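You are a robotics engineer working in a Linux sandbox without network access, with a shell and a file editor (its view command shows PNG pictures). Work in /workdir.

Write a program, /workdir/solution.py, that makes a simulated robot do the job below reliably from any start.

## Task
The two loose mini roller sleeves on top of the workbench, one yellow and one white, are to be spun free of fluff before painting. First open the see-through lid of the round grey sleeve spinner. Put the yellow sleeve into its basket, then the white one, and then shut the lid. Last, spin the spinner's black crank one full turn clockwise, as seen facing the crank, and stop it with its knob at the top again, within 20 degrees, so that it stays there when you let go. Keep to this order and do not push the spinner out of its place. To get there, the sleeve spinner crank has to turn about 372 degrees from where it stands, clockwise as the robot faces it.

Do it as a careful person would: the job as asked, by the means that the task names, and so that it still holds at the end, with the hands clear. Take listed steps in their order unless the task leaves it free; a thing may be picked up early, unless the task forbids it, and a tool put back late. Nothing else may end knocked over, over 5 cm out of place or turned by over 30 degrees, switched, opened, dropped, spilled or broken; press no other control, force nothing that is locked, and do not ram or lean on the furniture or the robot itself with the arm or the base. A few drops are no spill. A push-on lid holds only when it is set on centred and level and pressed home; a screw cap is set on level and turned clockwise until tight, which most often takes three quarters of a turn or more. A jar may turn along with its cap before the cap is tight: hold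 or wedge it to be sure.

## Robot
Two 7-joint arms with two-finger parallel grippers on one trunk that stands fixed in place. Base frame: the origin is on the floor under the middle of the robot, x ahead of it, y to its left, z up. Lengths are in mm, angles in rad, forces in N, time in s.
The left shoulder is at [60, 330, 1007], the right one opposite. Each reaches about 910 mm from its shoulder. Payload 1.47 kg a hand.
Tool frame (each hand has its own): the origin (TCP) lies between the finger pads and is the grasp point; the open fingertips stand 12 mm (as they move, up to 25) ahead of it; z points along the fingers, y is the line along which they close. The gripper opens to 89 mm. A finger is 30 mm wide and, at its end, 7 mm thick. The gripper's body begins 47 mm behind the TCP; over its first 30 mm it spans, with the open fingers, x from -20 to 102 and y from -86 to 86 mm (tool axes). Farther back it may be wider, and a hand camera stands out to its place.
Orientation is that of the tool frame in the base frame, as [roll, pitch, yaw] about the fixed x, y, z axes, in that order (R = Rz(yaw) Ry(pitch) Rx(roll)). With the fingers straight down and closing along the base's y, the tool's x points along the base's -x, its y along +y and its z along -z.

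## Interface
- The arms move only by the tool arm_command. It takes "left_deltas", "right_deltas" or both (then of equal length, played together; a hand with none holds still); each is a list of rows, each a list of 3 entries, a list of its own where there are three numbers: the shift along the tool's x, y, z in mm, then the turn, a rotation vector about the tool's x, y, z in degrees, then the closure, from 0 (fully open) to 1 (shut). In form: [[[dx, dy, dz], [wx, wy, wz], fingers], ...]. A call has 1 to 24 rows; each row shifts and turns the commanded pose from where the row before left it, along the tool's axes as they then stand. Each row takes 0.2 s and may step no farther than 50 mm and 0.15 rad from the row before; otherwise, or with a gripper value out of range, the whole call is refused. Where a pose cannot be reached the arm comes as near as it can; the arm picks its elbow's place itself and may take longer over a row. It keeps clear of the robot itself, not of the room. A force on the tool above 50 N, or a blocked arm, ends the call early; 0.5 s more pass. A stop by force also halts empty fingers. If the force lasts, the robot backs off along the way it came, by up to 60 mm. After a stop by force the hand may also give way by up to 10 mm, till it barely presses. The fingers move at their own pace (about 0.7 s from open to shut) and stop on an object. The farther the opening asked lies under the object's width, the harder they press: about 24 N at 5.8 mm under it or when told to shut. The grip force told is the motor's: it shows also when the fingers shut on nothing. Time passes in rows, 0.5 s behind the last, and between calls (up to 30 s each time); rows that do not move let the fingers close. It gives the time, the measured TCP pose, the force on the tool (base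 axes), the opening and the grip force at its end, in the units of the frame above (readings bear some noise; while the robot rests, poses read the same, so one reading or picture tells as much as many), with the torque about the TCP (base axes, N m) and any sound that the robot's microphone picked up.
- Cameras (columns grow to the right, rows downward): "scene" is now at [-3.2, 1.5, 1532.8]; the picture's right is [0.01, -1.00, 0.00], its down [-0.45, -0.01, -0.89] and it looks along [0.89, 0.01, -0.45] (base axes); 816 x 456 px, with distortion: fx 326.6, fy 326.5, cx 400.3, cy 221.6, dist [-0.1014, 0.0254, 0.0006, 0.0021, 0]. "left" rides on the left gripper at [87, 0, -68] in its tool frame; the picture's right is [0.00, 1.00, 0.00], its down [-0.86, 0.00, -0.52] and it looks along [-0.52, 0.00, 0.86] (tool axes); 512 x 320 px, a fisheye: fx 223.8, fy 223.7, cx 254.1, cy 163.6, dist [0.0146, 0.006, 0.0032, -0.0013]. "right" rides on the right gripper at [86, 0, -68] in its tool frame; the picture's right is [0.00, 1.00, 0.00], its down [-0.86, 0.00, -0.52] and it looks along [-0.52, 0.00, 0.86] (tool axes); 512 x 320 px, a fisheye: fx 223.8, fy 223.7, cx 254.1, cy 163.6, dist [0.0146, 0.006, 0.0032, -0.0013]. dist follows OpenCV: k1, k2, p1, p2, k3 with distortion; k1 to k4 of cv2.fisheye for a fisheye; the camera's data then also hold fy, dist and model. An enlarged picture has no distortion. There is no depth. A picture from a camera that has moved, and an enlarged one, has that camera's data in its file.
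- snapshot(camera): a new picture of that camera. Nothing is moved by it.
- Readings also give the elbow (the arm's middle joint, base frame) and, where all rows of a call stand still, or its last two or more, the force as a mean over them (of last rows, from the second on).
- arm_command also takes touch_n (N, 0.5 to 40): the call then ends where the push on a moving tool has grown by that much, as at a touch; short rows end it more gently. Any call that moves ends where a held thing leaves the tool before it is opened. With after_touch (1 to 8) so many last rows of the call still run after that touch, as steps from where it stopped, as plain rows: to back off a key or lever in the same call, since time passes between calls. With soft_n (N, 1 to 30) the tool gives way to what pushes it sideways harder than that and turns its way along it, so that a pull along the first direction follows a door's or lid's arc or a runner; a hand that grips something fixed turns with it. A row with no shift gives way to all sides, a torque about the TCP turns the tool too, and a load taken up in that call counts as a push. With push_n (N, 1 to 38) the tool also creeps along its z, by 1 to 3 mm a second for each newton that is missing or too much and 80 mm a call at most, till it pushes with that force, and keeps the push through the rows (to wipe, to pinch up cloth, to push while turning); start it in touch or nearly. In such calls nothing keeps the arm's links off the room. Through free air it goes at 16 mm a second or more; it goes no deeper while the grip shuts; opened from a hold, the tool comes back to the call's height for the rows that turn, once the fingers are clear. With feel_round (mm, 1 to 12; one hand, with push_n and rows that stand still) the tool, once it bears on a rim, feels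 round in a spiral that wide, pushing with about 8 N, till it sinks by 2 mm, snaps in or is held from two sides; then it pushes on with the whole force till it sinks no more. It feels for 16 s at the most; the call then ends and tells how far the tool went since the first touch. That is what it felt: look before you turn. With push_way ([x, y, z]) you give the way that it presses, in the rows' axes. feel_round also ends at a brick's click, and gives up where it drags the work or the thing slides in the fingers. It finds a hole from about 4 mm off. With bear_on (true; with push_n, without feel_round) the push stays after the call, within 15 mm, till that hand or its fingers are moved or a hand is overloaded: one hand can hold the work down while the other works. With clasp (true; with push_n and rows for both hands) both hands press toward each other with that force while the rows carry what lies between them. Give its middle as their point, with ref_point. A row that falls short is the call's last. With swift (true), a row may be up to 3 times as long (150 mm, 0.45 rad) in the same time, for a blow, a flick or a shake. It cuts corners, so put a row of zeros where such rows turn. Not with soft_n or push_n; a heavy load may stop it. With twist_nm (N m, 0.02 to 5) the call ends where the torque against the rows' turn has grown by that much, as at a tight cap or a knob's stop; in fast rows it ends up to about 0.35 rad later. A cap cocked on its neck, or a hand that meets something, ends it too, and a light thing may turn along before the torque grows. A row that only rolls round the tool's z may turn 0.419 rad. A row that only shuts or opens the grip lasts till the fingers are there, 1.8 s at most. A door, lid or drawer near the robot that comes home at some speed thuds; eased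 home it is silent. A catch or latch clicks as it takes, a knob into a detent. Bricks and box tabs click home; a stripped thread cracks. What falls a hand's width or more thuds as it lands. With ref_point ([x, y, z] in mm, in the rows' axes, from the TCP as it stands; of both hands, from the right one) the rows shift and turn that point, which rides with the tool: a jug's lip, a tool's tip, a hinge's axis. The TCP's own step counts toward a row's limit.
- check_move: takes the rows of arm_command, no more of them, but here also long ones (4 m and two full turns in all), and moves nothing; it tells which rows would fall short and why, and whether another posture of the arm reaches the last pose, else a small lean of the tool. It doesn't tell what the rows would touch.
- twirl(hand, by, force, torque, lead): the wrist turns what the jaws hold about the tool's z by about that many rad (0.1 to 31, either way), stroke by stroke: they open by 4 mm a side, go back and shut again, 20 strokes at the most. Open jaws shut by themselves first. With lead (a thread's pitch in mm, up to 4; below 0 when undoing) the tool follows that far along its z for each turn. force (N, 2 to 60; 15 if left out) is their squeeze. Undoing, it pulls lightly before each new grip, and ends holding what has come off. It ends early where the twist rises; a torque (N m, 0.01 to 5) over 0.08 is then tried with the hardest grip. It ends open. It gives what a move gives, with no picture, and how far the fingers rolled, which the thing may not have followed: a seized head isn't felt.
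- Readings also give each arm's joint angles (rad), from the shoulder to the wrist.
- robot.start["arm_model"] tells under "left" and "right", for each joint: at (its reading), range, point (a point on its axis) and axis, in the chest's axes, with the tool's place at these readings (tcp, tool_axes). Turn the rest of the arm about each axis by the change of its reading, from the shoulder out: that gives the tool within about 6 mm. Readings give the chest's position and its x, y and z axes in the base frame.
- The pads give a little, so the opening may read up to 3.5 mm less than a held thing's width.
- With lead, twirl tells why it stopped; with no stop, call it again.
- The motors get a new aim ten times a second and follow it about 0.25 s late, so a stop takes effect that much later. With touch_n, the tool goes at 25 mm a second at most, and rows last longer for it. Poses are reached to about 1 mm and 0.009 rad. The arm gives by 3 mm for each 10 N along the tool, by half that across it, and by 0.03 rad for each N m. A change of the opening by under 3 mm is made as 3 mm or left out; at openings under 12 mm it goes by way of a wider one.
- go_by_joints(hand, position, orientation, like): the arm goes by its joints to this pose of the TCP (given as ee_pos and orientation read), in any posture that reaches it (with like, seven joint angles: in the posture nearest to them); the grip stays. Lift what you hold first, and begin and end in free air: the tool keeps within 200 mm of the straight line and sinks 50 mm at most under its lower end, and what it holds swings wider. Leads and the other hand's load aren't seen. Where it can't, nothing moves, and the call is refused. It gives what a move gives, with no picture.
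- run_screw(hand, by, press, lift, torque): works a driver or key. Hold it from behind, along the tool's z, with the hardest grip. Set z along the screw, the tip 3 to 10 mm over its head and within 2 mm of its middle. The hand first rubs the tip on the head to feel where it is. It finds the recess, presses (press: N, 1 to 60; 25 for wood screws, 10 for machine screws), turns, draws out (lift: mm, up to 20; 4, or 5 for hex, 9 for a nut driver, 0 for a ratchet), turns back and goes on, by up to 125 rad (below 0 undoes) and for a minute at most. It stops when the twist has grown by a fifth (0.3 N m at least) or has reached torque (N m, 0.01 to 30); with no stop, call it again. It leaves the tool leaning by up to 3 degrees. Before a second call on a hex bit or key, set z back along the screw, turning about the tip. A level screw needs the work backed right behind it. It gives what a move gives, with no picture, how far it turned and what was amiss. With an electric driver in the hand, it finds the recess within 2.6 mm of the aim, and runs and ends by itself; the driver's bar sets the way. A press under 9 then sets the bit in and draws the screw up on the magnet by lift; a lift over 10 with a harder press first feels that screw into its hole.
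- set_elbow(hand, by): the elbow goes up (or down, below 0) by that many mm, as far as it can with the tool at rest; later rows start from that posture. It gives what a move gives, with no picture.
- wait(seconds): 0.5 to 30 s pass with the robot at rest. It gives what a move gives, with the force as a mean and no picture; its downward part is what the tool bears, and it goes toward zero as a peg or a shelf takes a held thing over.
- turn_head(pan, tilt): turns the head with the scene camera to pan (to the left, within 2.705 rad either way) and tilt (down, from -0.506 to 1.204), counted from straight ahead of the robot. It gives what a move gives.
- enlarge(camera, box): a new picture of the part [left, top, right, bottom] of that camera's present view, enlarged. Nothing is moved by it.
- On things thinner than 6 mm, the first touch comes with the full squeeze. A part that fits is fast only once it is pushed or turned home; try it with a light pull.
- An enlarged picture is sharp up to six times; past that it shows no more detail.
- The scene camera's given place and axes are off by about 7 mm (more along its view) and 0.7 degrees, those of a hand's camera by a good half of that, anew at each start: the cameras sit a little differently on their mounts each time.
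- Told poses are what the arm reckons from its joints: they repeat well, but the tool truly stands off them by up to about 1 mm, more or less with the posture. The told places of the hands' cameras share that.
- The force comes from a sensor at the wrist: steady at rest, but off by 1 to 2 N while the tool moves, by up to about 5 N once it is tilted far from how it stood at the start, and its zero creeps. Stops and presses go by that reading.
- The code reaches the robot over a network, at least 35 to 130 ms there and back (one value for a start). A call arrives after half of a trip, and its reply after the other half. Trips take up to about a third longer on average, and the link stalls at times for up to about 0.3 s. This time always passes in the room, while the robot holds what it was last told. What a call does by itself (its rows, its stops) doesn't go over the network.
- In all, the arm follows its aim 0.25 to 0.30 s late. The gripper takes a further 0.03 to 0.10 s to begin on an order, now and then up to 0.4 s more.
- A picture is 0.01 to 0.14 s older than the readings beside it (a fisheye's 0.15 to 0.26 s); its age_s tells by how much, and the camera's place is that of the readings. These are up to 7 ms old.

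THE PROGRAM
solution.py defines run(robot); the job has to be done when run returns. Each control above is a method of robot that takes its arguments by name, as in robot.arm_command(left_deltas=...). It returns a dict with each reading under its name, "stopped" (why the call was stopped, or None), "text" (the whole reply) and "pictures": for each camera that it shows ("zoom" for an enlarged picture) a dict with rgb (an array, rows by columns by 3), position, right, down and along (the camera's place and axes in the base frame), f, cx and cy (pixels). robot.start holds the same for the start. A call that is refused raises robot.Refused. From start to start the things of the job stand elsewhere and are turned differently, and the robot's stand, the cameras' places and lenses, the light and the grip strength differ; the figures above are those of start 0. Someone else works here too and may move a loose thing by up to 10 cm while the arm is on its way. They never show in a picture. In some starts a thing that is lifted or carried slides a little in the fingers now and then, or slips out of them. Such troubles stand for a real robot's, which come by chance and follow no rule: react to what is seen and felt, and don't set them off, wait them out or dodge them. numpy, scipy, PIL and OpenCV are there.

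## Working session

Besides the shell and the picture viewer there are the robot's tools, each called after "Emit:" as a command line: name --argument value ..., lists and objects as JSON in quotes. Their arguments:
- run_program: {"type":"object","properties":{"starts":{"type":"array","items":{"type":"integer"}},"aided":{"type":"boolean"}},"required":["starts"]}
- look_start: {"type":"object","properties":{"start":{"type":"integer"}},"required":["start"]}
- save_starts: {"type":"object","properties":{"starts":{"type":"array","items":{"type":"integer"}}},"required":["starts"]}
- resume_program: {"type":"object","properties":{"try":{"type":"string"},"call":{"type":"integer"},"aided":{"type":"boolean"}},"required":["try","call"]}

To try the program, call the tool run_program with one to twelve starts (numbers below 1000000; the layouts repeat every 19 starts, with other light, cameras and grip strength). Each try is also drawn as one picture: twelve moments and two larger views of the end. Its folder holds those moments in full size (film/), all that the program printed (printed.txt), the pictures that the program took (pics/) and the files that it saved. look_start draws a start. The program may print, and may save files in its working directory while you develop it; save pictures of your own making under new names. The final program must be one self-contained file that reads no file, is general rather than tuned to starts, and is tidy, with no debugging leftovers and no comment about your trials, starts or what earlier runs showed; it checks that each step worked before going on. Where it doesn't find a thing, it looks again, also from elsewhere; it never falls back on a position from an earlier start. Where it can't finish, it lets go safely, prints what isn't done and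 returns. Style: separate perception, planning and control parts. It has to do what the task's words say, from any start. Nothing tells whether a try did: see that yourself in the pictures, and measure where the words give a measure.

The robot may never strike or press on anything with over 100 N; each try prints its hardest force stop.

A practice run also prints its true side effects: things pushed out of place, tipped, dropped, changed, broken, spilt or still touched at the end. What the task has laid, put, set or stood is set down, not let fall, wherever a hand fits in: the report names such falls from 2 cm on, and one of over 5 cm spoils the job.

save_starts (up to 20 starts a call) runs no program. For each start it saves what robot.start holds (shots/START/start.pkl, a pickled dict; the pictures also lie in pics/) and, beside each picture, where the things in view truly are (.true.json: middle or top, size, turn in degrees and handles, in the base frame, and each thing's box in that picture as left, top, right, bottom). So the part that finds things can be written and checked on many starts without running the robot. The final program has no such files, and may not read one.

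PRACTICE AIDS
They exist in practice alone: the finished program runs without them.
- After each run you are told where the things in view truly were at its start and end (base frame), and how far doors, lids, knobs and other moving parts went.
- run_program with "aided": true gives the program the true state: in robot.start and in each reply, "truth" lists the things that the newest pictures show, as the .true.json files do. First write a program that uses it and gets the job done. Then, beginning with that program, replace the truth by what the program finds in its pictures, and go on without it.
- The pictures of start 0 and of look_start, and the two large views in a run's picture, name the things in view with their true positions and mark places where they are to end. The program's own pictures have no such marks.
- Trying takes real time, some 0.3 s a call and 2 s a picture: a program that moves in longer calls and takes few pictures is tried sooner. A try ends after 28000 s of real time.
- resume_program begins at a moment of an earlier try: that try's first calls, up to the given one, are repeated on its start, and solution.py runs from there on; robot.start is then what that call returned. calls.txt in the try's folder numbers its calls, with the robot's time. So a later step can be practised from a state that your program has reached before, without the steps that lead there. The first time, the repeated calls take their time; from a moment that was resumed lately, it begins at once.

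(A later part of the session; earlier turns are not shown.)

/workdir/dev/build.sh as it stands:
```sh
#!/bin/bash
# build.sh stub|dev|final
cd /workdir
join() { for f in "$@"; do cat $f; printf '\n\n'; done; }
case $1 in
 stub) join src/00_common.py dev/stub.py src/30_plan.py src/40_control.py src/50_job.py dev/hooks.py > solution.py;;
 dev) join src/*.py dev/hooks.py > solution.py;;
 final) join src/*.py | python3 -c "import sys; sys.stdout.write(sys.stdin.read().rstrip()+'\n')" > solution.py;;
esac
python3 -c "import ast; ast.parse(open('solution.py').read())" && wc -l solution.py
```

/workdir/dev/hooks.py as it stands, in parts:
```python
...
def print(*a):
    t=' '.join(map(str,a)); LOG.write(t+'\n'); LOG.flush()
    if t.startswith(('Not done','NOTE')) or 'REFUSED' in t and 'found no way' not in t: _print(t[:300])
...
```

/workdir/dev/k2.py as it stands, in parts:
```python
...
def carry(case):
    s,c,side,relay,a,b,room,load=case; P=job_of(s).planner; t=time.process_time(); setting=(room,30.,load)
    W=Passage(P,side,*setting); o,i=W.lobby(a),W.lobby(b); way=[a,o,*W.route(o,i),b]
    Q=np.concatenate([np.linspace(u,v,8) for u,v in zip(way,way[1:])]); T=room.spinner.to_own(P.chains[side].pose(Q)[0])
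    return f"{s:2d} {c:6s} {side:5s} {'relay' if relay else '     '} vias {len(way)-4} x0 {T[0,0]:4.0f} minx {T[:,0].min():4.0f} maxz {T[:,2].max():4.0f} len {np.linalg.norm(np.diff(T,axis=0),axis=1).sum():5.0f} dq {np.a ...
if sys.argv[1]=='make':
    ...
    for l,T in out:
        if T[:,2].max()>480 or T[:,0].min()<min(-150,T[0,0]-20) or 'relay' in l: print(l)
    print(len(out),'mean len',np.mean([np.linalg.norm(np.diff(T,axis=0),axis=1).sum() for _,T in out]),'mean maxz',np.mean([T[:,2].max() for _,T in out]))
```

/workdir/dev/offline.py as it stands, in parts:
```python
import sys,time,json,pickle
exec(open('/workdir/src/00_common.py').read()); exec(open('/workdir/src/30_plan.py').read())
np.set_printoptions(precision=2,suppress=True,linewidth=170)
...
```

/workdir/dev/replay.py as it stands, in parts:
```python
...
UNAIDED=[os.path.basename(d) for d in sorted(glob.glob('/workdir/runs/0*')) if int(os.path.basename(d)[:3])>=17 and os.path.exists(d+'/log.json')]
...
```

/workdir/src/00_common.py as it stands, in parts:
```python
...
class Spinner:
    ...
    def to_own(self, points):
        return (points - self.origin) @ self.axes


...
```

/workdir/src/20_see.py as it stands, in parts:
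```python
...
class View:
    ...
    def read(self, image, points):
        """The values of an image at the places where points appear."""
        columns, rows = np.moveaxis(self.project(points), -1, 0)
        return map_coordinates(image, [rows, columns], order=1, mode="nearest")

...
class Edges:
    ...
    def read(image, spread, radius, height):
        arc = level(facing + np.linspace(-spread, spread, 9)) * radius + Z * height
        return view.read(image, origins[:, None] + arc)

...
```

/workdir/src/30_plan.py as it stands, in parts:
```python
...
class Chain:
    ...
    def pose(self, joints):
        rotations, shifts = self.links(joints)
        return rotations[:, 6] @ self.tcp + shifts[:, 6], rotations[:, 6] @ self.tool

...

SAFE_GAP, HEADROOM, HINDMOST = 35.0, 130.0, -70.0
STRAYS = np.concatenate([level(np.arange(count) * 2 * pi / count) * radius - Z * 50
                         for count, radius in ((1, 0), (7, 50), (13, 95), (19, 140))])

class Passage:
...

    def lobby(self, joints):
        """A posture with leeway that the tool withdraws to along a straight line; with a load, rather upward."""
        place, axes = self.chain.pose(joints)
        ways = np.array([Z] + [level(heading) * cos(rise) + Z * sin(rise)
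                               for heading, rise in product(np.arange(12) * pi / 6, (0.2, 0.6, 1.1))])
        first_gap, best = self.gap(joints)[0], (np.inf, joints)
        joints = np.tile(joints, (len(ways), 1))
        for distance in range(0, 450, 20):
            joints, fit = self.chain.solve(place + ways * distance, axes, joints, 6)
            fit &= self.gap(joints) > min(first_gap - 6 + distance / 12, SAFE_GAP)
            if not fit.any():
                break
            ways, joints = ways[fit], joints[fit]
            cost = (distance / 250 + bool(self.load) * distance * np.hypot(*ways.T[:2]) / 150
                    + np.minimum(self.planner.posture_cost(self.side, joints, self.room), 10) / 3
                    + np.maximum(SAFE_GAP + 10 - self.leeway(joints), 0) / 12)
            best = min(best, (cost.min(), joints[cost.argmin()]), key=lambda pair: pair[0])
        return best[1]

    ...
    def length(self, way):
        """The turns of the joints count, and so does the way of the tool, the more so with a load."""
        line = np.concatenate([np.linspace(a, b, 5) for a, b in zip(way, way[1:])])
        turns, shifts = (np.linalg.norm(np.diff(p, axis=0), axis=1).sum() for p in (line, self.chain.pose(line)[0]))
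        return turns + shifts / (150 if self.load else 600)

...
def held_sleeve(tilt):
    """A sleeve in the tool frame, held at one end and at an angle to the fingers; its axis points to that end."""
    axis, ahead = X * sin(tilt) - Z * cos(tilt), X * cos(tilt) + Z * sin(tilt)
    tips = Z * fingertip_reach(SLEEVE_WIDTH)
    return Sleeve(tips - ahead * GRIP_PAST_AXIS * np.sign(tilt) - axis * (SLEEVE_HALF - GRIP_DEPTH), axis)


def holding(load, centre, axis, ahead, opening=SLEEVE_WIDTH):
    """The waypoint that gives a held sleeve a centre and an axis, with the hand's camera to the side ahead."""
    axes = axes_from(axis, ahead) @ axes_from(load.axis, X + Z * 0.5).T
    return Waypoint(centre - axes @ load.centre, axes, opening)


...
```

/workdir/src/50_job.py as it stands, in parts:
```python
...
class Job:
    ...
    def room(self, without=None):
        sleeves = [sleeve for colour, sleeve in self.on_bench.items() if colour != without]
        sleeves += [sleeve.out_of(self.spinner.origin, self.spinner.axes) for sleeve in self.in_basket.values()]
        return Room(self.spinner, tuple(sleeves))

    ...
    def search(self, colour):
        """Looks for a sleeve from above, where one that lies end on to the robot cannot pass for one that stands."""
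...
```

View /workdir/dev/out.png

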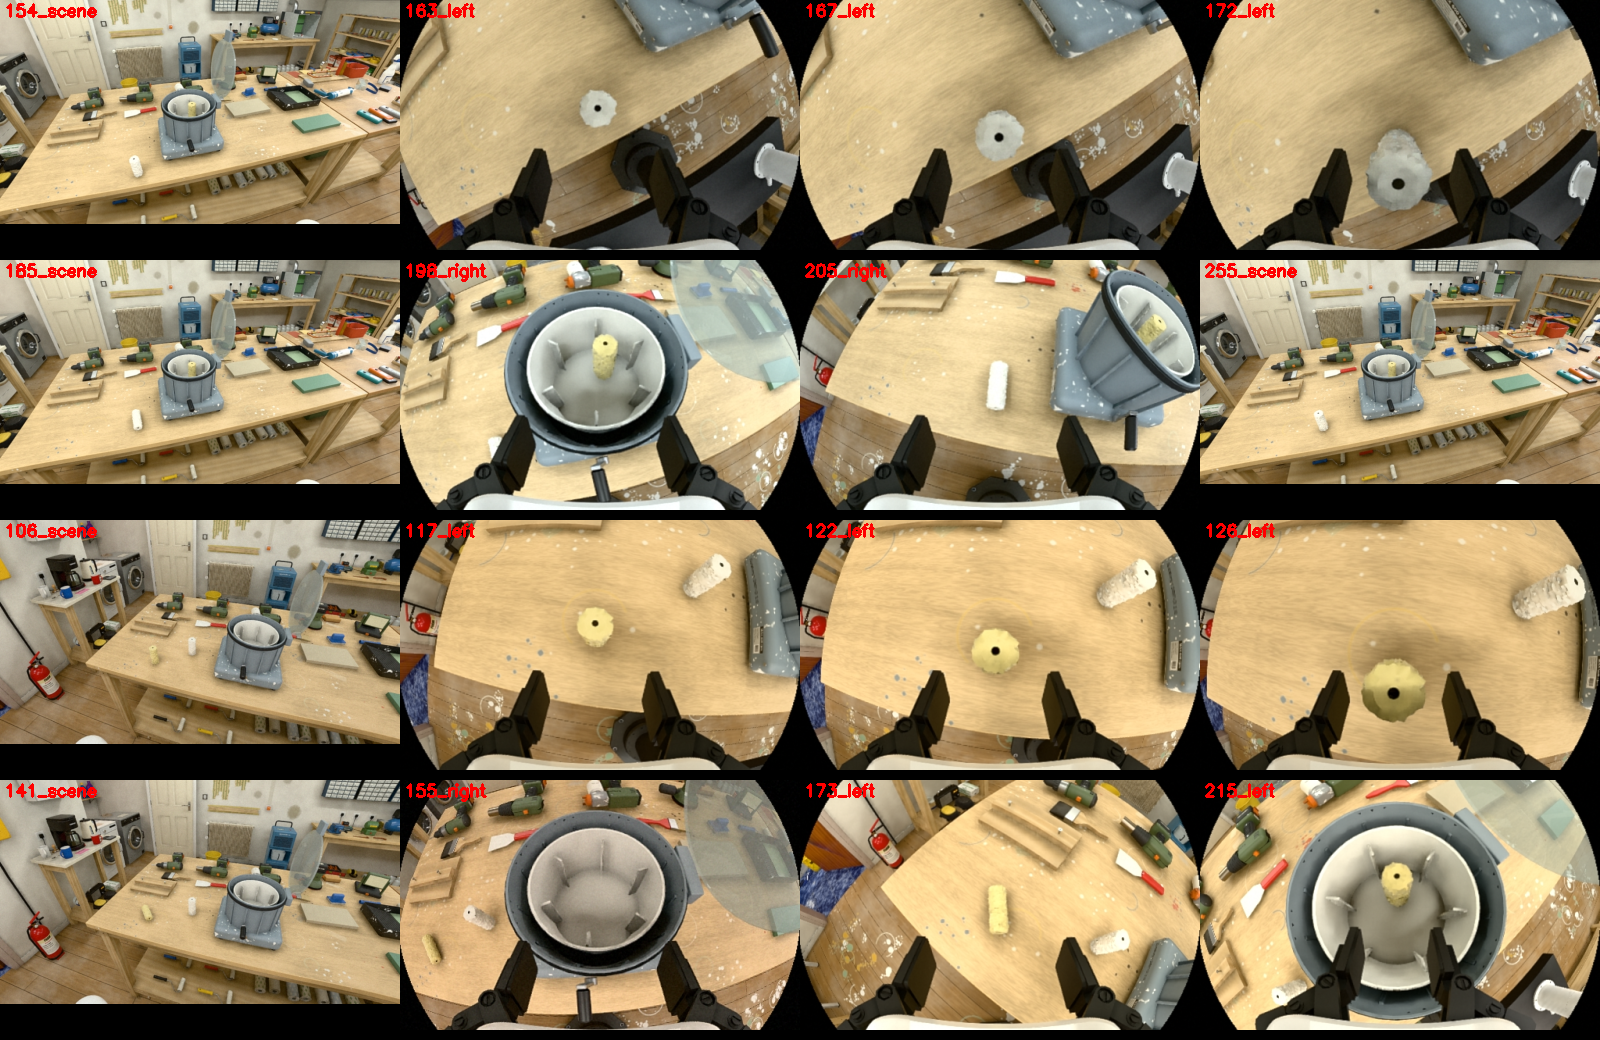

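```bash
cd /workdir; for r in 017_start0 018_start14 018_start17 019_start21; do echo "== $r"; grep -n -B4 -A2 -E "STOPPED" runs/$r/log.txt | grep -v "as much as" | grep -B4 -A2 -E "STOPPED" | sed -E 's/ q=\[[^]]*\]//; s/cpu=[0-9]+ //; s/<g<.*(put_in|persist)//' | cut -c1-230; grep -E "^PLAN.*array" runs/$r/log.txt | grep -E "\(-?[0-9]+, " | cut -c1-130; done
```

```text
== 017_start0
232-158 t=205.2 arm_command follow<pick l p=[634.0, 360.4, 1030.3] F=[0.1, 0.2, -0.2] w=21.1
233-159 t=206.2 arm_command follow<grip<holds<pick l p=[634.0, 360.4, 1030.5] F=[0.0, 0.3, -0.2] w=21.1
234-  = pick ['white'] left
235-PLAN left 1.11 (array([617., -92., 978.]), array([-31.,   0.,  10.]), 19) [ 0.89  0.27 -0.27  1.18  0.01  1.09  0.12] [ 0.86  0.39 -0.26  1.31  0.06  1.02  0.09]
236:160 t=209.1 arm_command follow<glide<move<go_to_start<gts<stand l p=[634.3, 358.7, 1151.2] F=[0.0, 0.6, -0.1] w=0.0 STOPPED stopped in row 5 (left hand): the held thing left the tool; the commanded pose is now the measured one
237-NOTE trouble in stand the left arm was stopped on its way: stopped in row 5 (left hand): the held thing left the tool; the commanded pose is now the measured one
238-NOTE trouble in put_in the left arm was stopped on its way: stopped in row 5 (left hand): the held thing left the tool; the commanded pose is now the measured one
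PLAN left 1.0 (30, array([0.98, 0.18, 0.  ]), 70.0, array([627.24, 283.25, 930.59]), array([0., 0., 1.])) [ 0.37 -0.21 -0.2   2.2 
PLAN left 1.53 (25, array([1.  , 0.05, 0.  ]), 70.0, array([659.96, 360.09, 930.59]), array([0., 0., 1.])) [ 0.36 -0.06 -0.4   2. 
PLAN left 1.86 (75, array([-0., -0., -1.]), 70.0, array([649.71, 287.41, 898.59]), array([-0.34,  0.94,  0.  ])) [ 0.32  0.31 -0.5
PLAN left 1.93 (75, array([-0., -0., -1.]), 70.0, array([649.6 , 286.33, 898.59]), array([ 0.33, -0.94, -0.  ])) [ 0.41  0.69 -0.3
PLAN left 2.15 (25, array([ 0.91, -0.41, -0.  ]), 70.0, array([496.85, 133.04, 930.59]), array([0., 0., 1.])) [ 0.46 -0.47 -0.03  
== 018_start14
236-160 t=226.7 arm_command follow<pick l p=[848.6, 268.9, 1029.4] F=[0.4, 0.8, -0.1] w=20.9
237-161 t=227.8 arm_command follow<grip<holds<pick l p=[848.8, 268.8, 1029.8] F=[0.3, 0.3, 0.2] w=20.9
238-  = pick ['white'] left
239-PLAN left 0.17 (array([500., 130., 881.]), array([-24.,   0.,   0.]), 0) [ 0.45 -0.41 -0.02  2.45 -0.02  0.49  0.01] [ 0.44 -0.44 -0.02  2.62 -0.02  0.35  0.01]
240:162 t=230.8 arm_command follow<glide<move<go_to_start<gts<stand l p=[804.8, 295.7, 1129.4] F=[0.4, 0.4, 0.0] w=0.0 STOPPED stopped in row 5 (left hand): the held thing left the tool; the commanded pose is now the measured one
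241-NOTE trouble in stand the left arm was stopped on its way: stopped in row 5 (left hand): the held thing left the tool; the commanded pose is now the measured one
242-NOTE trouble in put_in the left arm was stopped on its way: stopped in row 5 (left hand): the held thing left the tool; the commanded pose is now the measured one
PLAN right 1.03 (35, array([0.72, 0.7 , 0.  ]), 70.0, array([590.7 , 186.1 , 931.18]), array([0., 0., 1.])) [ 0.79  0.27 -0.02  1.
PLAN left 0.68 (35, array([ 1.  , -0.08, -0.  ]), 70.0, array([877.27, 266.17, 931.18]), array([0., 0., 1.])) [ 0.08  0.57 -0.    
PLAN left 2.5 (25, array([ 1.  , -0.07, -0.  ]), 70.0, array([835.29, 278.31, 931.18]), array([0., 0., 1.])) [ 0.13  0.61 -0.1   1
== 018_start17
231-157 t=211.8 arm_command follow<pick l p=[675.4, 251.4, 1031.1] F=[0.0, -0.3, 0.0] w=21.6
232-158 t=212.8 arm_command follow<grip<holds<pick l p=[675.7, 251.3, 1031.2] F=[-0.2, -0.1, -0.3] w=21.6
233-  = pick ['white'] left
234-PLAN left 1.09 (array([618., -91., 977.]), array([-30.,   0.,  10.]), 19) [ 0.77  0.26 -0.12  1.19 -0.05  1.09  0.15] [ 0.75  0.38 -0.11  1.31 -0.01  1.02  0.13]
235:159 t=215.6 arm_command follow<glide<move<go_to_start<gts<stand l p=[675.5, 250.6, 1121.9] F=[-0.3, -0.3, 0.4] w=0.0 STOPPED stopped in row 4 (left hand): the held thing left the tool; the commanded pose is now the measured on
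236-NOTE trouble in stand the left arm was stopped on its way: stopped in row 4 (left hand): the held thing left the tool; the commanded pose is now the measured one
237-NOTE trouble in put_in the left arm was stopped on its way: stopped in row 4 (left hand): the held thing left the tool; the commanded pose is now the measured one
PLAN left 0.86 (30, array([1.  , 0.02, 0.  ]), 70.0, array([684.21, 341.64, 930.06]), array([0., 0., 1.])) [ 0.31 -0.05 -0.33  2.0
PLAN left 1.76 (25, array([ 0.99, -0.13, -0.  ]), 70.0, array([699.06, 245.37, 930.06]), array([0., 0., 1.])) [ 0.37  0.09 -0.25  
PLAN left 2.52 (25, array([ 0.99, -0.13, -0.  ]), 70.0, array([673.54, 249.17, 930.06]), array([0., 0., 1.])) [ 0.32  0.   -0.19  
== 019_start21
165-114 t=141.0 arm_command follow<pick r p=[596.3, 295.9, 1026.5] F=[0.2, 0.0, -0.1] w=20.8
166-115 t=142.0 arm_command follow<grip<holds<pick r p=[596.3, 295.9, 1026.5] F=[0.4, -0.1, -0.2] w=20.8
167-  = pick ['yellow'] right
168-PLAN right 1.57 (array([ 718., -146.,  977.]), array([16., -3.,  0.]), 29) [ 1.22  0.21 -1.09  1.46  0.31  0.86 -0.18] [ 1.26  0.22 -1.06  1.85  0.4   0.48 -0.28]
169:116 t=144.9 arm_command follow<glide<move<go_to_start<gts<stand r p=[551.3, 270.5, 1126.3] F=[0.5, -0.1, 0.2] w=0.0 STOPPED stopped in row 5 (right hand): the held thing left the tool; the commanded pose is now the measured on
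170-NOTE trouble in stand the right arm was stopped on its way: stopped in row 5 (right hand): the held thing left the tool; the commanded pose is now the measured one
171-NOTE trouble in put_in the right arm was stopped on its way: stopped in row 5 (right hand): the held thing left the tool; the commanded pose is now the measured one
--
316-210 t=260.2 arm_command follow<pick l p=[793.3, 184.6, 1030.0] F=[0.6, -0.7, -0.5] w=20.4
317-211 t=261.1 arm_command follow<grip<holds<pick l p=[793.0, 184.7, 1031.4] F=[-0.2, -0.7, -0.3] w=20.4
318-  = pick ['white'] left
319-PLAN left 3.59 (array([ 687., -132.,  977.]), array([-34.,   5.,  10.]), 26) [ 0.64  0.5   0.01  0.88 -0.04  1.07  0.05] [ 0.63  0.63  0.02  0.96 -0.04  1.03  0.05]
320:212 t=263.7 arm_command follow<glide<move<go_to_start<gts<stand l p=[729.7, 182.9, 1155.2] F=[0.0, -0.5, -0.1] w=0.0 STOPPED stopped in row 5 (left hand): the held thing left the tool; the commanded pose is now the measured on
321-NOTE trouble in stand the left arm was stopped on its way: stopped in row 5 (left hand): the held thing left the tool; the commanded pose is now the measured one
322-NOTE trouble in put_in the left arm was stopped on its way: stopped in row 5 (left hand): the held thing left the tool; the commanded pose is now the measured one
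PLAN right 2.05 (45, array([0.65, 0.76, 0.  ]), 70.0, array([615.95, 322.29, 930.24]), array([0., 0., 1.])) [ 0.86  0.59  0.    1.
PLAN left 3.89 (45, array([-0., -0., -1.]), 70.0, array([537.76, 239.29, 898.24]), array([-0.65, -0.76, -0.  ])) [ 1.23 -0.1  -0.4
PLAN left 4.04 (25, array([ 0.98, -0.2 , -0.  ]), 70.0, array([817.05, 178.14, 930.24]), array([0., 0., 1.])) [ 0.23  0.58 -0.04  
PLAN left 1.5 (75, array([-0., -0., -1.]), 70.0, array([704.64, 252.63, 898.24]), array([-0.82,  0.58,  0.  ])) [ 0.32  0.28 -0.33
PLAN right 2.06 (20, array([0.71, 0.7 , 0.  ]), 70.0, array([547.41, 149.41, 930.24]), array([0., 0., 1.])) [ 0.81  0.32 -0.04  1.
```

```bash
cd /workdir; cat > dev/k3.py <<'E'
# grip widths while carrying, and the height at which the sleeve is felt to stand
exec(open('/workdir/dev/replay.py').read())
for run in UNAIDED:
    if run[:3] not in ('017','018','019','020','021','028'): continue
    out=[]; W=[]; tilt=None; foot=None
    for line in open(f'/workdir/runs/{run}/log.txt'):
        m=re.match(r'PLAN \w+ \S+ \((-?\d+), ',line)
        if m: tilt=int(m[1]); W=[]
        m=re.match(r'PLAN \w+ \S+ \(array\(\[(.*?)\]\), array\(\[(.*?)\]',line)
        if m: foot=np.array(m[1].split(','),float); lean=float(m[2].split(',')[1])
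        m=re.search(r'p=\[(.*?)\] .* w=(\S+)',line)
        if m and ('holds' in line): W.append(float(m[2]))
        if m and 'stand' in line and 'as much as' in line:
            z=float(m[1].split(',')[2]); e=holding(held_sleeve(radians(tilt)),foot+Z*50,Z,X).place[2]
            out.append(f't{tilt} w{W} dz {z-e:.1f}')
    print(run,' | '.join(out))
E
python3 dev/k3.py
```

```text
017_start0 t30 w[21.1, 21.1, 20.4] dz 2.1 | t75 w[20.4, 20.4, 20.4] dz -1.1 | t25 w[21.1, 21.1, 21.1] dz 1.5
018_start13 t35 w[20.4, 20.4, 20.4] dz 0.5 | t10 w[20.0, 20.0, 20.0] dz 1.2
018_start14 t35 w[21.1, 21.1, 21.1] dz 0.7 | t25 w[20.9, 20.9, 20.4] dz 6.7
018_start16 t30 w[21.6, 21.1, 21.1] dz 0.9 | t25 w[20.5, 20.5, 20.5] dz 0.9
018_start17 t30 w[21.6, 21.2, 21.2] dz 2.4 | t25 w[22.1, 21.6, 21.2] dz 1.0
019_start20 t30 w[20.8, 20.8, 20.8] dz 0.5 | t25 w[20.8, 20.8, 20.8] dz 1.2
019_start21 t45 w[22.0, 20.8, 20.8] dz 4.1 | t75 w[21.6, 20.8, 20.8] dz -1.8 | t20 w[21.2, 21.2, 20.8] dz 1.5
019_start22 t30 w[20.4, 20.4, 20.4] dz 1.1 | t25 w[20.8, 20.8, 20.8] dz -0.3
019_start23 t35 w[20.9, 20.9, 20.9] dz 0.8 | t20 w[20.4, 20.4, 20.4] dz 1.0
019_start24 t35 w[20.8, 20.3, 20.3] dz 2.0 | t25 w[20.3, 20.8, 20.8] dz 1.0
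019_start37 t30 w[21.6, 21.6, 21.6] dz -0.1 | t10 w[22.0, 21.6, 21.6] dz 0.6
020_start17 t30 w[22.1, 21.6, 21.6] dz 1.2 | t25 w[21.2, 21.2, 21.2] dz 0.9
020_start21 t45 w[22.4, 21.6, 21.6] dz 3.3 | t20 w[20.8, 20.4, 20.4] dz 2.1
021_start25 t30 w[20.9, 20.9, 20.9] dz 0.9 | t25 w[20.5, 20.5, 20.5] dz 1.2
021_start26 t30 w[20.0, 20.0, 20.0] dz 1.0 | t25 w[19.2, 19.2, 19.2] dz 0.8
021_start27 t35 w[20.1, 20.1, 20.1] dz 1.3 | t25 w[20.1, 19.5, 19.5] dz 1.4
021_start28 t30 w[21.1, 20.8, 20.8] dz 1.4 | t25 w[21.1, 20.5, 20.5] dz 0.6
021_start29 t25 w[20.5, 20.5, 20.5] dz 12.3 | t20 w[20.5, 20.5, 20.5] dz 2.3
021_start30 t25 w[21.7, 21.1, 21.1] dz 2.4 | t20 w[21.7, 21.1, 21.1] dz 0.9
021_start31 t30 w[20.3, 20.3, 20.3] dz 1.5 | t25 w[20.3, 20.3, 20.3] dz 0.1
021_start34 t30 w[21.3, 21.3, 21.3] dz 1.9 | t25 w[20.8, 20.8, 20.8] dz 1.4
021_start35 t30 w[21.2, 20.8, 20.8] dz 1.4 | t25 w[20.4, 20.0, 20.0] dz 1.6
021_start41 t30 w[20.4, 20.4, 20.4] dz 4.1 | t25 w[20.4, 20.4, 20.4] dz 1.6
028_start33 t35 w[20.6, 20.6, 20.3] dz 0.7 | t35 w[20.6, 20.3, 20.6] dz 1.1 | t10 w[20.3, 20.3, 20.3] dz 1.7
```

```bash
cd /workdir; python3 - <<'E'
p='src/30_plan.py'; s=open(p).read()
s=s.replace('''    def lobby(self, joints):
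        """A posture with leeway that the tool withdraws to along a straight line; with a load, rather upward."""''','''    def overhang(self, places):
        """How far a load is carried out toward the bench's front edge."""
        return bool(self.load) * np.maximum(CARRYING_LINE - self.room.spinner.to_own(places)[:, 0], 0)

    def lobby(self, joints):
        """A posture with leeway that the tool withdraws to in a straight line; with a load, upward and inward."""''')
s=s.replace('''            cost = (distance / 250 + bool(self.load) * distance * np.hypot(*ways.T[:2]) / 150
''','''            cost = (distance / 250 + bool(self.load) * distance * np.hypot(*ways.T[:2]) / 150
                    + self.overhang(place + ways * distance) / 60
''')
s=s.replace('''        turns, shifts = (np.linalg.norm(np.diff(p, axis=0), axis=1).sum() for p in (line, self.chain.pose(line)[0]))
        return turns + shifts / (150 if self.load else 600)''','''        places = self.chain.pose(line)[0]
        turns, shifts = (np.linalg.norm(np.diff(points, axis=0), axis=1).sum() for points in (line, places))
        return turns + shifts / (150 if self.load else 600) + self.overhang(places).max() / 60''')
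s=s.replace('''SAFE_GAP, HEADROOM, HINDMOST = 35.0, 130.0, -70.0
''','''SAFE_GAP, HEADROOM, HINDMOST = 35.0, 130.0, -70.0
CARRYING_LINE = -50.0  # in the spinner's frame
''')
s=s.replace('''for heading, rise in product(np.arange(12) * pi / 6, (0.2, 0.6, 1.1))])''','''for heading, rise in product(np.arange(12) * pi / 6, (0.2, 0.6, 0.85, 1.1, 1.35))])''')
open(p,'w').write(s)
p='dev/k2.py'; s=open(p).read()
s=s.replace("""x0 {T[0,0]:4.0f}""","""from {T[0].round()} lobby {T[8].round()} in {T[-8].round()}""").replace("or 'relay' in l","or 'relay' in l or T[0,0]<-60").replace(" dq {np.abs(b-a).round(1)}","")
open(p,'w').write(s)
E
export OMP_NUM_THREADS=1 OPENBLAS_NUM_THREADS=1; python3 dev/k2.py run
```

```text
 1 white  left        vias 1 from [-166.  259.  152.] lobby [-51. 325. 302.] in [-50.  57. 358.] minx -166 maxz  358 len   501 cpu 0.7
 2 yellow right       vias 0 from [-94. 448. 147.] lobby [-63. 393. 272.] in [  3.  50. 395.] minx  -94 maxz  395 len   598 cpu 0.4
 3 yellow left        vias 1 from [-191.  132.  151.] lobby [-152.  132.  326.] in [-25.  53. 376.] minx -191 maxz  376 len   385 cpu 0.7
 4 yellow left        vias 0 from [-110.  447.  152.] lobby [-47. 447. 277.] in [ -8.  55. 389.] minx -110 maxz  389 len   620 cpu 0.5
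 5 yellow right       vias 0 from [-133.  338.  150.] lobby [-70. 338. 274.] in [ 16.  56. 387.] minx -133 maxz  579 len   867 cpu 0.4
 7 yellow left        vias 0 from [-106.  454.  151.] lobby [-51. 486. 276.] in [-25.  53. 376.] minx -106 maxz  376 len   637 cpu 0.5
 8 yellow right       vias 1 from [-158.  335.  150.] lobby [-103.  303.  274.] in [-12.  57. 365.] minx -158 maxz  365 len   505 cpu 0.8
 9 yellow left        vias 0 from [-146.  444.  151.] lobby [-40. 444. 271.] in [ -9.  55. 388.] minx -146 maxz  388 len   641 cpu 0.5
10 yellow right       vias 0 from [-70. 281. 152.] lobby [-116.  203.  330.] in [ -9.  57. 367.] minx -181 maxz  578 len   875 cpu 0.3
10 white  right       vias 1 from [-134.  313.  152.] lobby [-111.  300.  269.] in [-42.  56. 371.] minx -134 maxz  393 len   536 cpu 0.9
11 yellow left        vias 0 from [-91. 462. 152.] lobby [-65. 462. 269.] in [ -8.  55. 389.] minx  -91 maxz  389 len   620 cpu 0.5
13 white  right       vias 0 from [-169.  225.  154.] lobby [-55. 256. 385.] in [-32.  50. 402.] minx -169 maxz  402 len   532 cpu 0.5
14 yellow right       vias 1 from [-69. 315. 150.] lobby [-43. 315. 267.] in [ 16.  56. 387.] minx  -92 maxz  557 len   772 cpu 0.8
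14 white  left  relay vias 0 from [203. 419. 147.] lobby [203. 419. 267.] in [-56. 304. 274.] minx -110 maxz  443 len   746 cpu 0.5
14 white  right       vias 1 from [-104.  296.  154.] lobby [-159.  264.  278.] in [-17.  56. 378.] minx -159 maxz  384 len   558 cpu 0.8
15 yellow left        vias 0 from [-175.  199.  151.] lobby [-57. 199. 382.] in [-25.  53. 376.] minx -175 maxz  382 len   455 cpu 0.5
16 yellow left        vias 0 from [-172.  122.  151.] lobby [-123.  122.  365.] in [ -8.  56. 388.] minx -172 maxz  388 len   421 cpu 0.4
18 white  left        vias 1 from [-174.  363.  154.] lobby [-59. 332. 289.] in [-47.  53. 362.] minx -174 maxz  362 len   500 cpu 0.8
39 mean len 545.4456992036849 mean maxz 391.6069078389586
```

```bash
cd /workdir; dev/build.sh dev
```

```text
2010 solution.py
```

Emit:
run_program --starts '[47,48,49,50,51,52,53,54,56,60]'

```text
start 47: the program ran to its end; ended at 379 s after 248 calls; force stops 0; side effects: none; picture: runs/029_start47/film.png
truly, at the start (base frame, mm): sleeve spinner lid middle [690.0, -39.0, 1112.0], turned to -0.0 degrees (shut 0.0, open 100.0); new mini sleeve middle [550.0, 395.0, 930.0], turned 12.0 degrees; new mini sleeve middle [689.0, 451.0, 930.0], turned 54.0 degrees; sleeve spinner crank middle [531.0, -22.0, 993.0], turned to 168.0 degrees (shut 0.0, open 360.0)
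truly, at the end (base frame, mm): sleeve spinner lid middle [690.0, -39.0, 1112.0], turned to -0.0 degrees (shut 0.0, open 100.0); new mini sleeve middle [720.0, -44.0, 1027.0], turned 21.0 degrees; new mini sleeve middle [669.0, -62.0, 1027.0], turned 65.0 degrees; sleeve spinner crank middle [531.0, -27.0, 993.0], turned to 535.6 degrees (shut 0.0, open 360.0)
truly, parts that move: sleeve spinner lid turns from 0 (shut) to 100 (open) degrees: -0 at the start, -0 to 96.5 on the way, -0 at the end; sleeve spinner crank turns from 0 (shut) to 360 (open) degrees: 168 at the start, 167.9 to 535.6 on the way, 535.6 at the end; sleeve spinner basket turns from 0 (shut) to 360 (open) degrees: 1008 at the start, 1007.1 to 3213.4 on the way, 3213.4 at the end; sleeve spinner basket turns from 0 (shut) to 360 (open) degrees: 1008 at the start, 1007.4 to 1008 on the way, 1007.4 at the end; batten frame left screw turns from 0 (shut) to 1440 (open) degrees: -0 at the start, -0 to -0 on the way, -0 at the end; batten frame left screw shank slides from 0 (shut) to 12 (open) mm: 0 at the start, 0 to 0 on the way, 0 at the end; batten frame right screw turns from 0 (shut) to 1440 (open) degrees: -0 at the start, -0 to -0 on the way, -0 at the end; batten frame right screw shank slides from 0 (shut) to 12 (open) mm: 0 at the start, 0 to 0 on the way, 0 at the end
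NOTE calls 248 t 377.6 cpu 37

start 48: the program ran to its end; ended at 388 s after 259 calls; force stops 0; side effects: none; picture: runs/029_start48/film.png
truly, at the start (base frame, mm): sleeve spinner lid middle [690.0, -139.0, 1112.0], turned to -0.0 degrees (shut 0.0, open 100.0); new mini sleeve middle [643.0, 148.0, 930.0], turned 54.0 degrees; new mini sleeve middle [572.0, 179.0, 930.0], turned 60.0 degrees; sleeve spinner crank middle [531.0, -122.0, 993.0], turned to 168.0 degrees (shut 0.0, open 360.0)
truly, at the end (base frame, mm): sleeve spinner lid middle [690.0, -139.0, 1112.0], turned to -0.0 degrees (shut 0.0, open 100.0); new mini sleeve middle [709.0, -129.0, 1027.0], turned 113.0 degrees; new mini sleeve middle [683.0, -175.0, 1027.0], turned 78.0 degrees; sleeve spinner crank middle [531.0, -126.0, 993.0], turned to 534.7 degrees (shut 0.0, open 360.0)
truly, parts that move: sleeve spinner lid turns from 0 (shut) to 100 (open) degrees: -0 at the start, -0 to 96.3 on the way, -0 at the end; sleeve spinner crank turns from 0 (shut) to 360 (open) degrees: 168 at the start, 167.8 to 534.7 on the way, 534.7 at the end; sleeve spinner basket turns from 0 (shut) to 360 (open) degrees: 1008 at the start, 1007 to 3208.5 on the way, 3208.4 at the end; sleeve spinner basket turns from 0 (shut) to 360 (open) degrees: 1008 at the start, 1007.3 to 1008 on the way, 1007.3 at the end; batten frame left screw turns from 0 (shut) to 1440 (open) degrees: -0 at the start, -0 to -0 on the way, -0 at the end; batten frame left screw shank slides from 0 (shut) to 12 (open) mm: 0 at the start, 0 to 0 on the way, 0 at the end
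NOTE calls 259 t 387.2 cpu 43

start 49: the program ran to its end; ended at 364 s after 258 calls; force stops 0; side effects: none; picture: runs/029_start49/film.png
truly, at the start (base frame, mm): sleeve spinner lid middle [640.0, -39.0, 1112.0], turned to -0.0 degrees (shut 0.0, open 100.0); new mini sleeve middle [553.0, 413.0, 930.0], turned -19.0 degrees; new mini sleeve middle [761.0, 270.0, 930.0], turned 107.0 degrees; sleeve spinner crank middle [481.0, -22.0, 993.0], turned to 168.0 degrees (shut 0.0, open 360.0)
truly, at the end (base frame, mm): sleeve spinner lid middle [640.0, -39.0, 1112.0], turned to -0.0 degrees (shut 0.0, open 100.0); new mini sleeve middle [664.0, -39.0, 1027.0], turned 5.0 degrees; new mini sleeve middle [623.0, -66.0, 1027.0], turned 142.0 degrees; sleeve spinner crank middle [481.0, -29.0, 993.0], turned to 538.1 degrees (shut 0.0, open 360.0)
truly, parts that move: sleeve spinner lid turns from 0 (shut) to 100 (open) degrees: -0 at the start, -0 to 96.6 on the way, -0 at the end; sleeve spinner crank turns from 0 (shut) to 360 (open) degrees: 168 at the start, 167.8 to 538.1 on the way, 538.1 at the end; sleeve spinner basket turns from 0 (shut) to 360 (open) degrees: 1008 at the start, 1007.5 to 3228.4 on the way, 3228.4 at the end; sleeve spinner basket turns from 0 (shut) to 360 (open) degrees: 1008 at the start, 1007 to 2144.9 on the way, 2144.9 at the end; batten frame left screw turns from 0 (shut) to 1440 (open) degrees: -0 at the start, -0 to -0 on the way, -0 at the end; batten frame left screw shank slides from 0 (shut) to 12 (open) mm: 0 at the start, 0 to 0 on the way, 0 at the end; batten frame right screw turns from 0 (shut) to 1440 (open) degrees: -0 at the start, -0 to -0 on the way, -0 at the end; batten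 frame right screw shank slides from 0 (shut) to 12 (open) mm: 0 at the start, 0 to 0 on the way, 0 at the end
NOTE calls 258 t 363.4 cpu 37

start 50: the program ran to its end; ended at 372 s after 254 calls; force stops 0; side effects: none; picture: runs/029_start50/film.png
truly, at the start (base frame, mm): sleeve spinner lid middle [640.0, -139.0, 1112.0], turned to -0.0 degrees (shut 0.0, open 100.0); new mini sleeve middle [768.0, 243.0, 930.0], turned 106.0 degrees; new mini sleeve middle [667.0, 60.0, 930.0], turned -176.0 degrees; sleeve spinner crank middle [481.0, -122.0, 993.0], turned to 168.0 degrees (shut 0.0, open 360.0); sleeve spinner basket middle [640.0, -150.0, 1014.0], turned to 1008.0 degrees (shut 0.0, open 360.0)
truly, at the end (base frame, mm): sleeve spinner lid middle [640.0, -139.0, 1112.0], turned to -0.0 degrees (shut 0.0, open 100.0); new mini sleeve middle [672.0, -142.0, 1027.0], turned 123.0 degrees; new mini sleeve middle [623.0, -151.0, 1027.0], turned -102.0 degrees; sleeve spinner crank middle [481.0, -127.0, 993.0], turned to 536.3 degrees (shut 0.0, open 360.0)
truly, parts that move: sleeve spinner lid turns from 0 (shut) to 100 (open) degrees: -0 at the start, -0 to 96.5 on the way, -0 at the end; sleeve spinner crank turns from 0 (shut) to 360 (open) degrees: 168 at the start, 167.9 to 536.3 on the way, 536.3 at the end; sleeve spinner basket turns from 0 (shut) to 360 (open) degrees: 1008 at the start, 1007.2 to 3217.5 on the way, 3217.5 at the end; sleeve spinner basket turns from 0 (shut) to 360 (open) degrees: 1008 at the start, 1007.2 to 1008 on the way, 1007.2 at the end; heat gun switch slides from 0 (shut) to 14 (open) mm: 0 at the start, 0 to 0 on the way, 0 at the end; batten frame left screw turns from 0 (shut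) to 1440 (open) degrees: -0 at the start, -0 to -0 on the way, -0 at the end; batten frame right screw turns from 0 (shut) to 1440 (open) degrees: -0 at the start, -0 to -0 on the way, -0 at the end; batten frame right screw shank slides from 0 (shut) to 12 (open) mm: 0 at the start, 0 to 0 on the way, 0 at the end
NOTE calls 254 t 370.7 cpu 36

start 51: the program ran to its end; ended at 391 s after 272 calls; force stops 0; side effects: none; picture: runs/029_start51/film.png
truly, at the start (base frame, mm): sleeve spinner lid middle [354.0, -551.0, 1112.0], turned to -0.0 degrees (shut 0.0, open 100.0); new mini sleeve middle [657.0, -402.0, 930.0], turned 135.0 degrees; sleeve spinner basket top [346.0, -559.0, 977.0], turned 63.0 degrees; new mini sleeve middle [385.0, -281.0, 930.0], turned -93.0 degrees; sleeve spinner crank middle [254.0, -427.0, 993.0], turned to 168.0 degrees (shut 0.0, open 360.0); sleeve spinner basket middle [346.0, -559.0, 1014.0], turned to 1008.0 degrees (shut 0.0, open 360.0); sleeve spinner middle [350.0, -555.0, 994.0], turned 135.0 degrees
truly, at the end (base frame, mm): sleeve spinner lid middle [354.0, -551.0, 1112.0], turned to -0.0 degrees (shut 0.0, open 100.0); new mini sleeve middle [371.0, -547.0, 1027.0], turned 166.0 degrees; new mini sleeve middle [320.0, -560.0, 1027.0], turned -93.0 degrees; sleeve spinner crank middle [249.0, -432.0, 993.0], turned to 538.9 degrees (shut 0.0, open 360.0); sleeve spinner basket middle [346.0, -559.0, 1014.0], turned to 3233.1 degrees (shut 0.0, open 360.0); sleeve spinner middle [350.0, -555.0, 994.0], turned 135.0 degrees
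truly, parts that move: sleeve spinner lid turns from 0 (shut) to 100 (open) degrees: -0 at the start, -0 to 96.5 on the way, -0 at the end; sleeve spinner crank turns from 0 (shut) to 360 (open) degrees: 168 at the start, 167.9 to 538.9 on the way, 538.9 at the end; sleeve spinner basket turns from 0 (shut) to 360 (open) degrees: 1008 at the start, 1007.4 to 3233.1 on the way, 3233.1 at the end; sleeve spinner basket turns from 0 (shut) to 360 (open) degrees: 1008 at the start, 1007.7 to 3233.1 on the way, 3233.1 at the end; heat gun switch slides from 0 (shut) to 14 (open) mm: 0 at the start, 0 to 0 on the way, 0 at the end; batten frame left screw turns from 0 (shut) to 1440 (open) degrees: -0 at the start, -0 to -0 on the way, -0 at the end; batten frame right screw turns from 0 (shut) to 1440 (open) degrees: -0 at the start, -0 to -0 on the way, -0 at the end; batten frame right screw shank slides from 0 (shut) to 12 (open) mm: 0 at the start, 0 to 0 on the way, 0 at the end
NOTE calls 272 t 389.7 cpu 47

start 52: the program ran to its end; ended at 482 s after 348 calls; force stops 0; side effects: none; picture: runs/029_start52/film.png
truly, at the start (base frame, mm): sleeve spinner lid middle [640.0, -139.0, 1112.0], turned to -0.0 degrees (shut 0.0, open 100.0); new mini sleeve middle [593.0, 187.0, 930.0], turned 23.0 degrees; new mini sleeve middle [879.0, 266.0, 930.0], turned 21.0 degrees; sleeve spinner crank middle [481.0, -122.0, 993.0], turned to 168.0 degrees (shut 0.0, open 360.0); sleeve spinner basket middle [640.0, -150.0, 1014.0], turned to 1008.0 degrees (shut 0.0, open 360.0)
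truly, at the end (base frame, mm): sleeve spinner lid middle [640.0, -139.0, 1112.0], turned to -0.0 degrees (shut 0.0, open 100.0); new mini sleeve middle [636.0, -125.0, 1027.0], turned 81.0 degrees; new mini sleeve middle [649.0, -182.0, 1027.0], turned 63.0 degrees; sleeve spinner crank middle [481.0, -131.0, 993.0], turned to 541.5 degrees (shut 0.0, open 360.0)
truly, parts that move: sleeve spinner lid turns from 0 (shut) to 100 (open) degrees: -0 at the start, -0 to 96.3 on the way, -0 at the end; sleeve spinner crank turns from 0 (shut) to 360 (open) degrees: 168 at the start, 167.9 to 541.5 on the way, 541.5 at the end; sleeve spinner basket turns from 0 (shut) to 360 (open) degrees: 1008 at the start, 1007.1 to 3249 on the way, 3249 at the end; sleeve spinner basket turns from 0 (shut) to 360 (open) degrees: 1008 at the start, 1007.2 to 1008 on the way, 1007.4 at the end; batten frame left screw turns from 0 (shut) to 1440 (open) degrees: -0 at the start, -0 to -0 on the way, -0 at the end; batten frame left screw shank slides from 0 (shut) to 12 (open) mm: 0 at the start, 0 to 0 on the way, 0 at the end; batten frame right screw turns from 0 (shut) to 1440 (open) degrees: -0 at the start, -0 to -0 on the way, -0 at the end; batten frame right screw shank slides from 0 (shut) to 12 (open) mm: 0 at the start, 0 to 0 on the way, 0 at the end
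NOTE search ('white',)
NOTE calls 348 t 481.8 cpu 54

start 53: the program ran to its end; ended at 465 s after 326 calls; force stops 0; side effects: none; picture: runs/029_start53/film.png
truly, at the start (base frame, mm): sleeve spinner lid middle [640.0, -139.0, 1112.0], turned to -0.0 degrees (shut 0.0, open 100.0); new mini sleeve middle [470.0, 46.0, 930.0], turned -177.0 degrees; new mini sleeve middle [763.0, 144.0, 930.0], turned -97.0 degrees; sleeve spinner crank middle [481.0, -122.0, 993.0], turned to 168.0 degrees (shut 0.0, open 360.0); sleeve spinner basket middle [640.0, -150.0, 1014.0], turned to 1008.0 degrees (shut 0.0, open 360.0)
truly, at the end (base frame, mm): sleeve spinner lid middle [640.0, -139.0, 1112.0], turned to -0.0 degrees (shut 0.0, open 100.0); new mini sleeve middle [666.0, -130.0, 1027.0], turned -102.0 degrees; new mini sleeve middle [621.0, -170.0, 1027.0], turned -44.0 degrees; sleeve spinner crank middle [481.0, -130.0, 993.0], turned to 540.7 degrees (shut 0.0, open 360.0)
truly, parts that move: sleeve spinner lid turns from 0 (shut) to 100 (open) degrees: -0 at the start, -0 to 97 on the way, -0 at the end; sleeve spinner crank turns from 0 (shut) to 360 (open) degrees: 168 at the start, 167.9 to 540.7 on the way, 540.7 at the end; sleeve spinner basket turns from 0 (shut) to 360 (open) degrees: 1008 at the start, 1007.3 to 3244.1 on the way, 3244.1 at the end; sleeve spinner basket turns from 0 (shut) to 360 (open) degrees: 1008 at the start, 1007.3 to 1008 on the way, 1007.3 at the end; batten frame left screw turns from 0 (shut) to 1440 (open) degrees: -0 at the start, -0 to -0 on the way, -0 at the end; heat gun switch slides from 0 (shut) to 14 (open) mm: 0 at the start, 0 to 0 on the way, 0 at the end; batten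 frame right screw turns from 0 (shut) to 1440 (open) degrees: -0 at the start, -0 to -0 on the way, -0 at the end; batten frame right screw shank slides from 0 (shut) to 12 (open) mm: 0 at the start, 0 to 0 on the way, 0 at the end
NOTE search ('white',)
184 t=237.2 cpu=30 arm_command follow<glide<move<go_to_start<gts<stand l p=[727.1, 170.9, 1146.3] F=[-0.5, -0.6, 0.9] w=0.0  stopped in row 4 (left hand): the held thing left the tool; the commanded 
NOTE search ('white',)
NOTE calls 326 t 463.9 cpu 51

start 54: the program ran to its end; ended at 351 s after 249 calls; force stops 0; side effects: none; picture: runs/029_start54/film.png
truly, at the start (base frame, mm): sleeve spinner lid middle [640.0, -89.0, 1112.0], turned to -0.0 degrees (shut 0.0, open 100.0); new mini sleeve middle [474.0, 20.0, 930.0], turned -177.0 degrees; new mini sleeve middle [731.0, 255.0, 930.0], turned 99.0 degrees; sleeve spinner crank middle [481.0, -72.0, 993.0], turned to 168.0 degrees (shut 0.0, open 360.0); sleeve spinner basket middle [640.0, -100.0, 1014.0], turned to 1008.0 degrees (shut 0.0, open 360.0)
truly, at the end (base frame, mm): sleeve spinner lid middle [640.0, -89.0, 1112.0], turned to -0.0 degrees (shut 0.0, open 100.0); new mini sleeve middle [668.0, -84.0, 1027.0], turned -126.0 degrees; new mini sleeve middle [627.0, -118.0, 1027.0], turned 146.0 degrees; sleeve spinner crank middle [481.0, -80.0, 993.0], turned to 539.9 degrees (shut 0.0, open 360.0)
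truly, parts that move: sleeve spinner lid turns from 0 (shut) to 100 (open) degrees: -0 at the start, -0 to 96.2 on the way, -0 at the end; sleeve spinner crank turns from 0 (shut) to 360 (open) degrees: 168 at the start, 167.9 to 539.9 on the way, 539.9 at the end; sleeve spinner basket turns from 0 (shut) to 360 (open) degrees: 1008 at the start, 1007.3 to 3239.3 on the way, 3239.3 at the end; sleeve spinner basket turns from 0 (shut) to 360 (open) degrees: 1008 at the start, 1007.3 to 1008 on the way, 1007.3 at the end; batten frame left screw turns from 0 (shut) to 1440 (open) degrees: -0 at the start, -0 to -0 on the way, -0 at the end; batten frame left screw shank slides from 0 (shut) to 12 (open) mm: 0 at the start, 0 to 0 on the way, 0 at the end; batten frame right screw turns from 0 (shut) to 1440 (open) degrees: -0 at the start, -0 to -0 on the way, -0 at the end; batten frame right screw shank slides from 0 (shut) to 12 (open) mm: 0 at the start, 0 to 0 on the way, 0 at the end
NOTE calls 249 t 350.2 cpu 39

start 56: the program ran to its end; ended at 386 s after 270 calls; force stops 0; side effects: none; picture: runs/029_start56/film.png
truly, at the start (base frame, mm): sleeve spinner lid middle [586.0, 390.0, 1112.0], turned to -0.0 degrees (shut 0.0, open 100.0); new mini sleeve middle [320.0, 643.0, 930.0], turned -100.0 degrees; new mini sleeve middle [213.0, 514.0, 930.0], turned -130.0 degrees; sleeve spinner crank middle [462.0, 289.0, 993.0], turned to 168.0 degrees (shut 0.0, open 360.0); sleeve spinner basket middle [594.0, 382.0, 1014.0], turned to 1008.0 degrees (shut 0.0, open 360.0); sleeve spinner middle [590.0, 385.0, 994.0], turned -135.0 degrees
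truly, at the end (base frame, mm): sleeve spinner lid middle [586.0, 390.0, 1112.0], turned to -0.0 degrees (shut 0.0, open 100.0); new mini sleeve middle [611.0, 400.0, 1027.0], turned -106.0 degrees; new mini sleeve middle [573.0, 358.0, 1027.0], turned -130.0 degrees; sleeve spinner crank middle [465.0, 287.0, 993.0], turned to 534.1 degrees (shut 0.0, open 360.0)
truly, parts that move: sleeve spinner lid turns from 0 (shut) to 100 (open) degrees: -0 at the start, -0 to 95.8 on the way, -0 at the end; sleeve spinner crank turns from 0 (shut) to 360 (open) degrees: 168 at the start, 167.9 to 534.1 on the way, 534.1 at the end; sleeve spinner basket turns from 0 (shut) to 360 (open) degrees: 1008 at the start, 1007.6 to 3204.9 on the way, 3204.9 at the end; sleeve spinner basket turns from 0 (shut) to 360 (open) degrees: 1008 at the start, 1007.4 to 2121.2 on the way, 2121.2 at the end; batten frame left screw turns from 0 (shut) to 1440 (open) degrees: -0 at the start, -0 to -0 on the way, -0 at the end; batten frame left screw shank slides from 0 (shut) to 12 (open) mm: 0 at the start, 0 to 0 on the way, 0 at the end; batten frame right screw turns from 0 (shut) to 1440 (open) degrees: -0 at the start, -0 to -0 on the way, -0 at the end; batten frame right screw shank slides from 0 (shut) to 12 (open) mm: 0 at the start, 0 to 0 on the way, 0 at the end
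NOTE calls 270 t 385.4 cpu 40

start 60: the program ran to its end; ended at 359 s after 251 calls; force stops 0; side effects: none; picture: runs/029_start60/film.png
truly, at the start (base frame, mm): sleeve spinner lid middle [640.0, -139.0, 1112.0], turned to -0.0 degrees (shut 0.0, open 100.0); new mini sleeve middle [454.0, -21.0, 930.0], turned 21.0 degrees; new mini sleeve middle [787.0, 264.0, 930.0], turned 173.0 degrees; sleeve spinner crank middle [481.0, -122.0, 993.0], turned to 168.0 degrees (shut 0.0, open 360.0); sleeve spinner basket middle [640.0, -150.0, 1014.0], turned to 1008.0 degrees (shut 0.0, open 360.0)
truly, at the end (base frame, mm): sleeve spinner lid middle [640.0, -139.0, 1112.0], turned to -0.0 degrees (shut 0.0, open 100.0); new mini sleeve middle [672.0, -141.0, 1027.0], turned 60.0 degrees; new mini sleeve middle [618.0, -159.0, 1027.0], turned -166.0 degrees; sleeve spinner crank middle [481.0, -127.0, 993.0], turned to 536.2 degrees (shut 0.0, open 360.0)
truly, parts that move: sleeve spinner lid turns from 0 (shut) to 100 (open) degrees: -0 at the start, -0 to 96.2 on the way, -0 at the end; sleeve spinner crank turns from 0 (shut) to 360 (open) degrees: 168 at the start, 167.8 to 536.2 on the way, 536.2 at the end; sleeve spinner basket turns from 0 (shut) to 360 (open) degrees: 1008 at the start, 1007.1 to 3217.3 on the way, 3217.3 at the end; sleeve spinner basket turns from 0 (shut) to 360 (open) degrees: 1008 at the start, 1007.1 to 1008 on the way, 1007.1 at the end; batten frame left screw turns from 0 (shut) to 1440 (open) degrees: -0 at the start, -0 to -0 on the way, -0 at the end; batten frame left screw shank slides from 0 (shut) to 12 (open) mm: 0 at the start, 0 to 0 on the way, 0 at the end; batten frame right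 screw turns from 0 (shut) to 1440 (open) degrees: -0 at the start, -0 to -0 on the way, -0 at the end; batten frame right screw shank slides from 0 (shut) to 12 (open) mm: 0 at the start, 0 to 0 on the way, 0 at the end
NOTE calls 251 t 358.2 cpu 38
```

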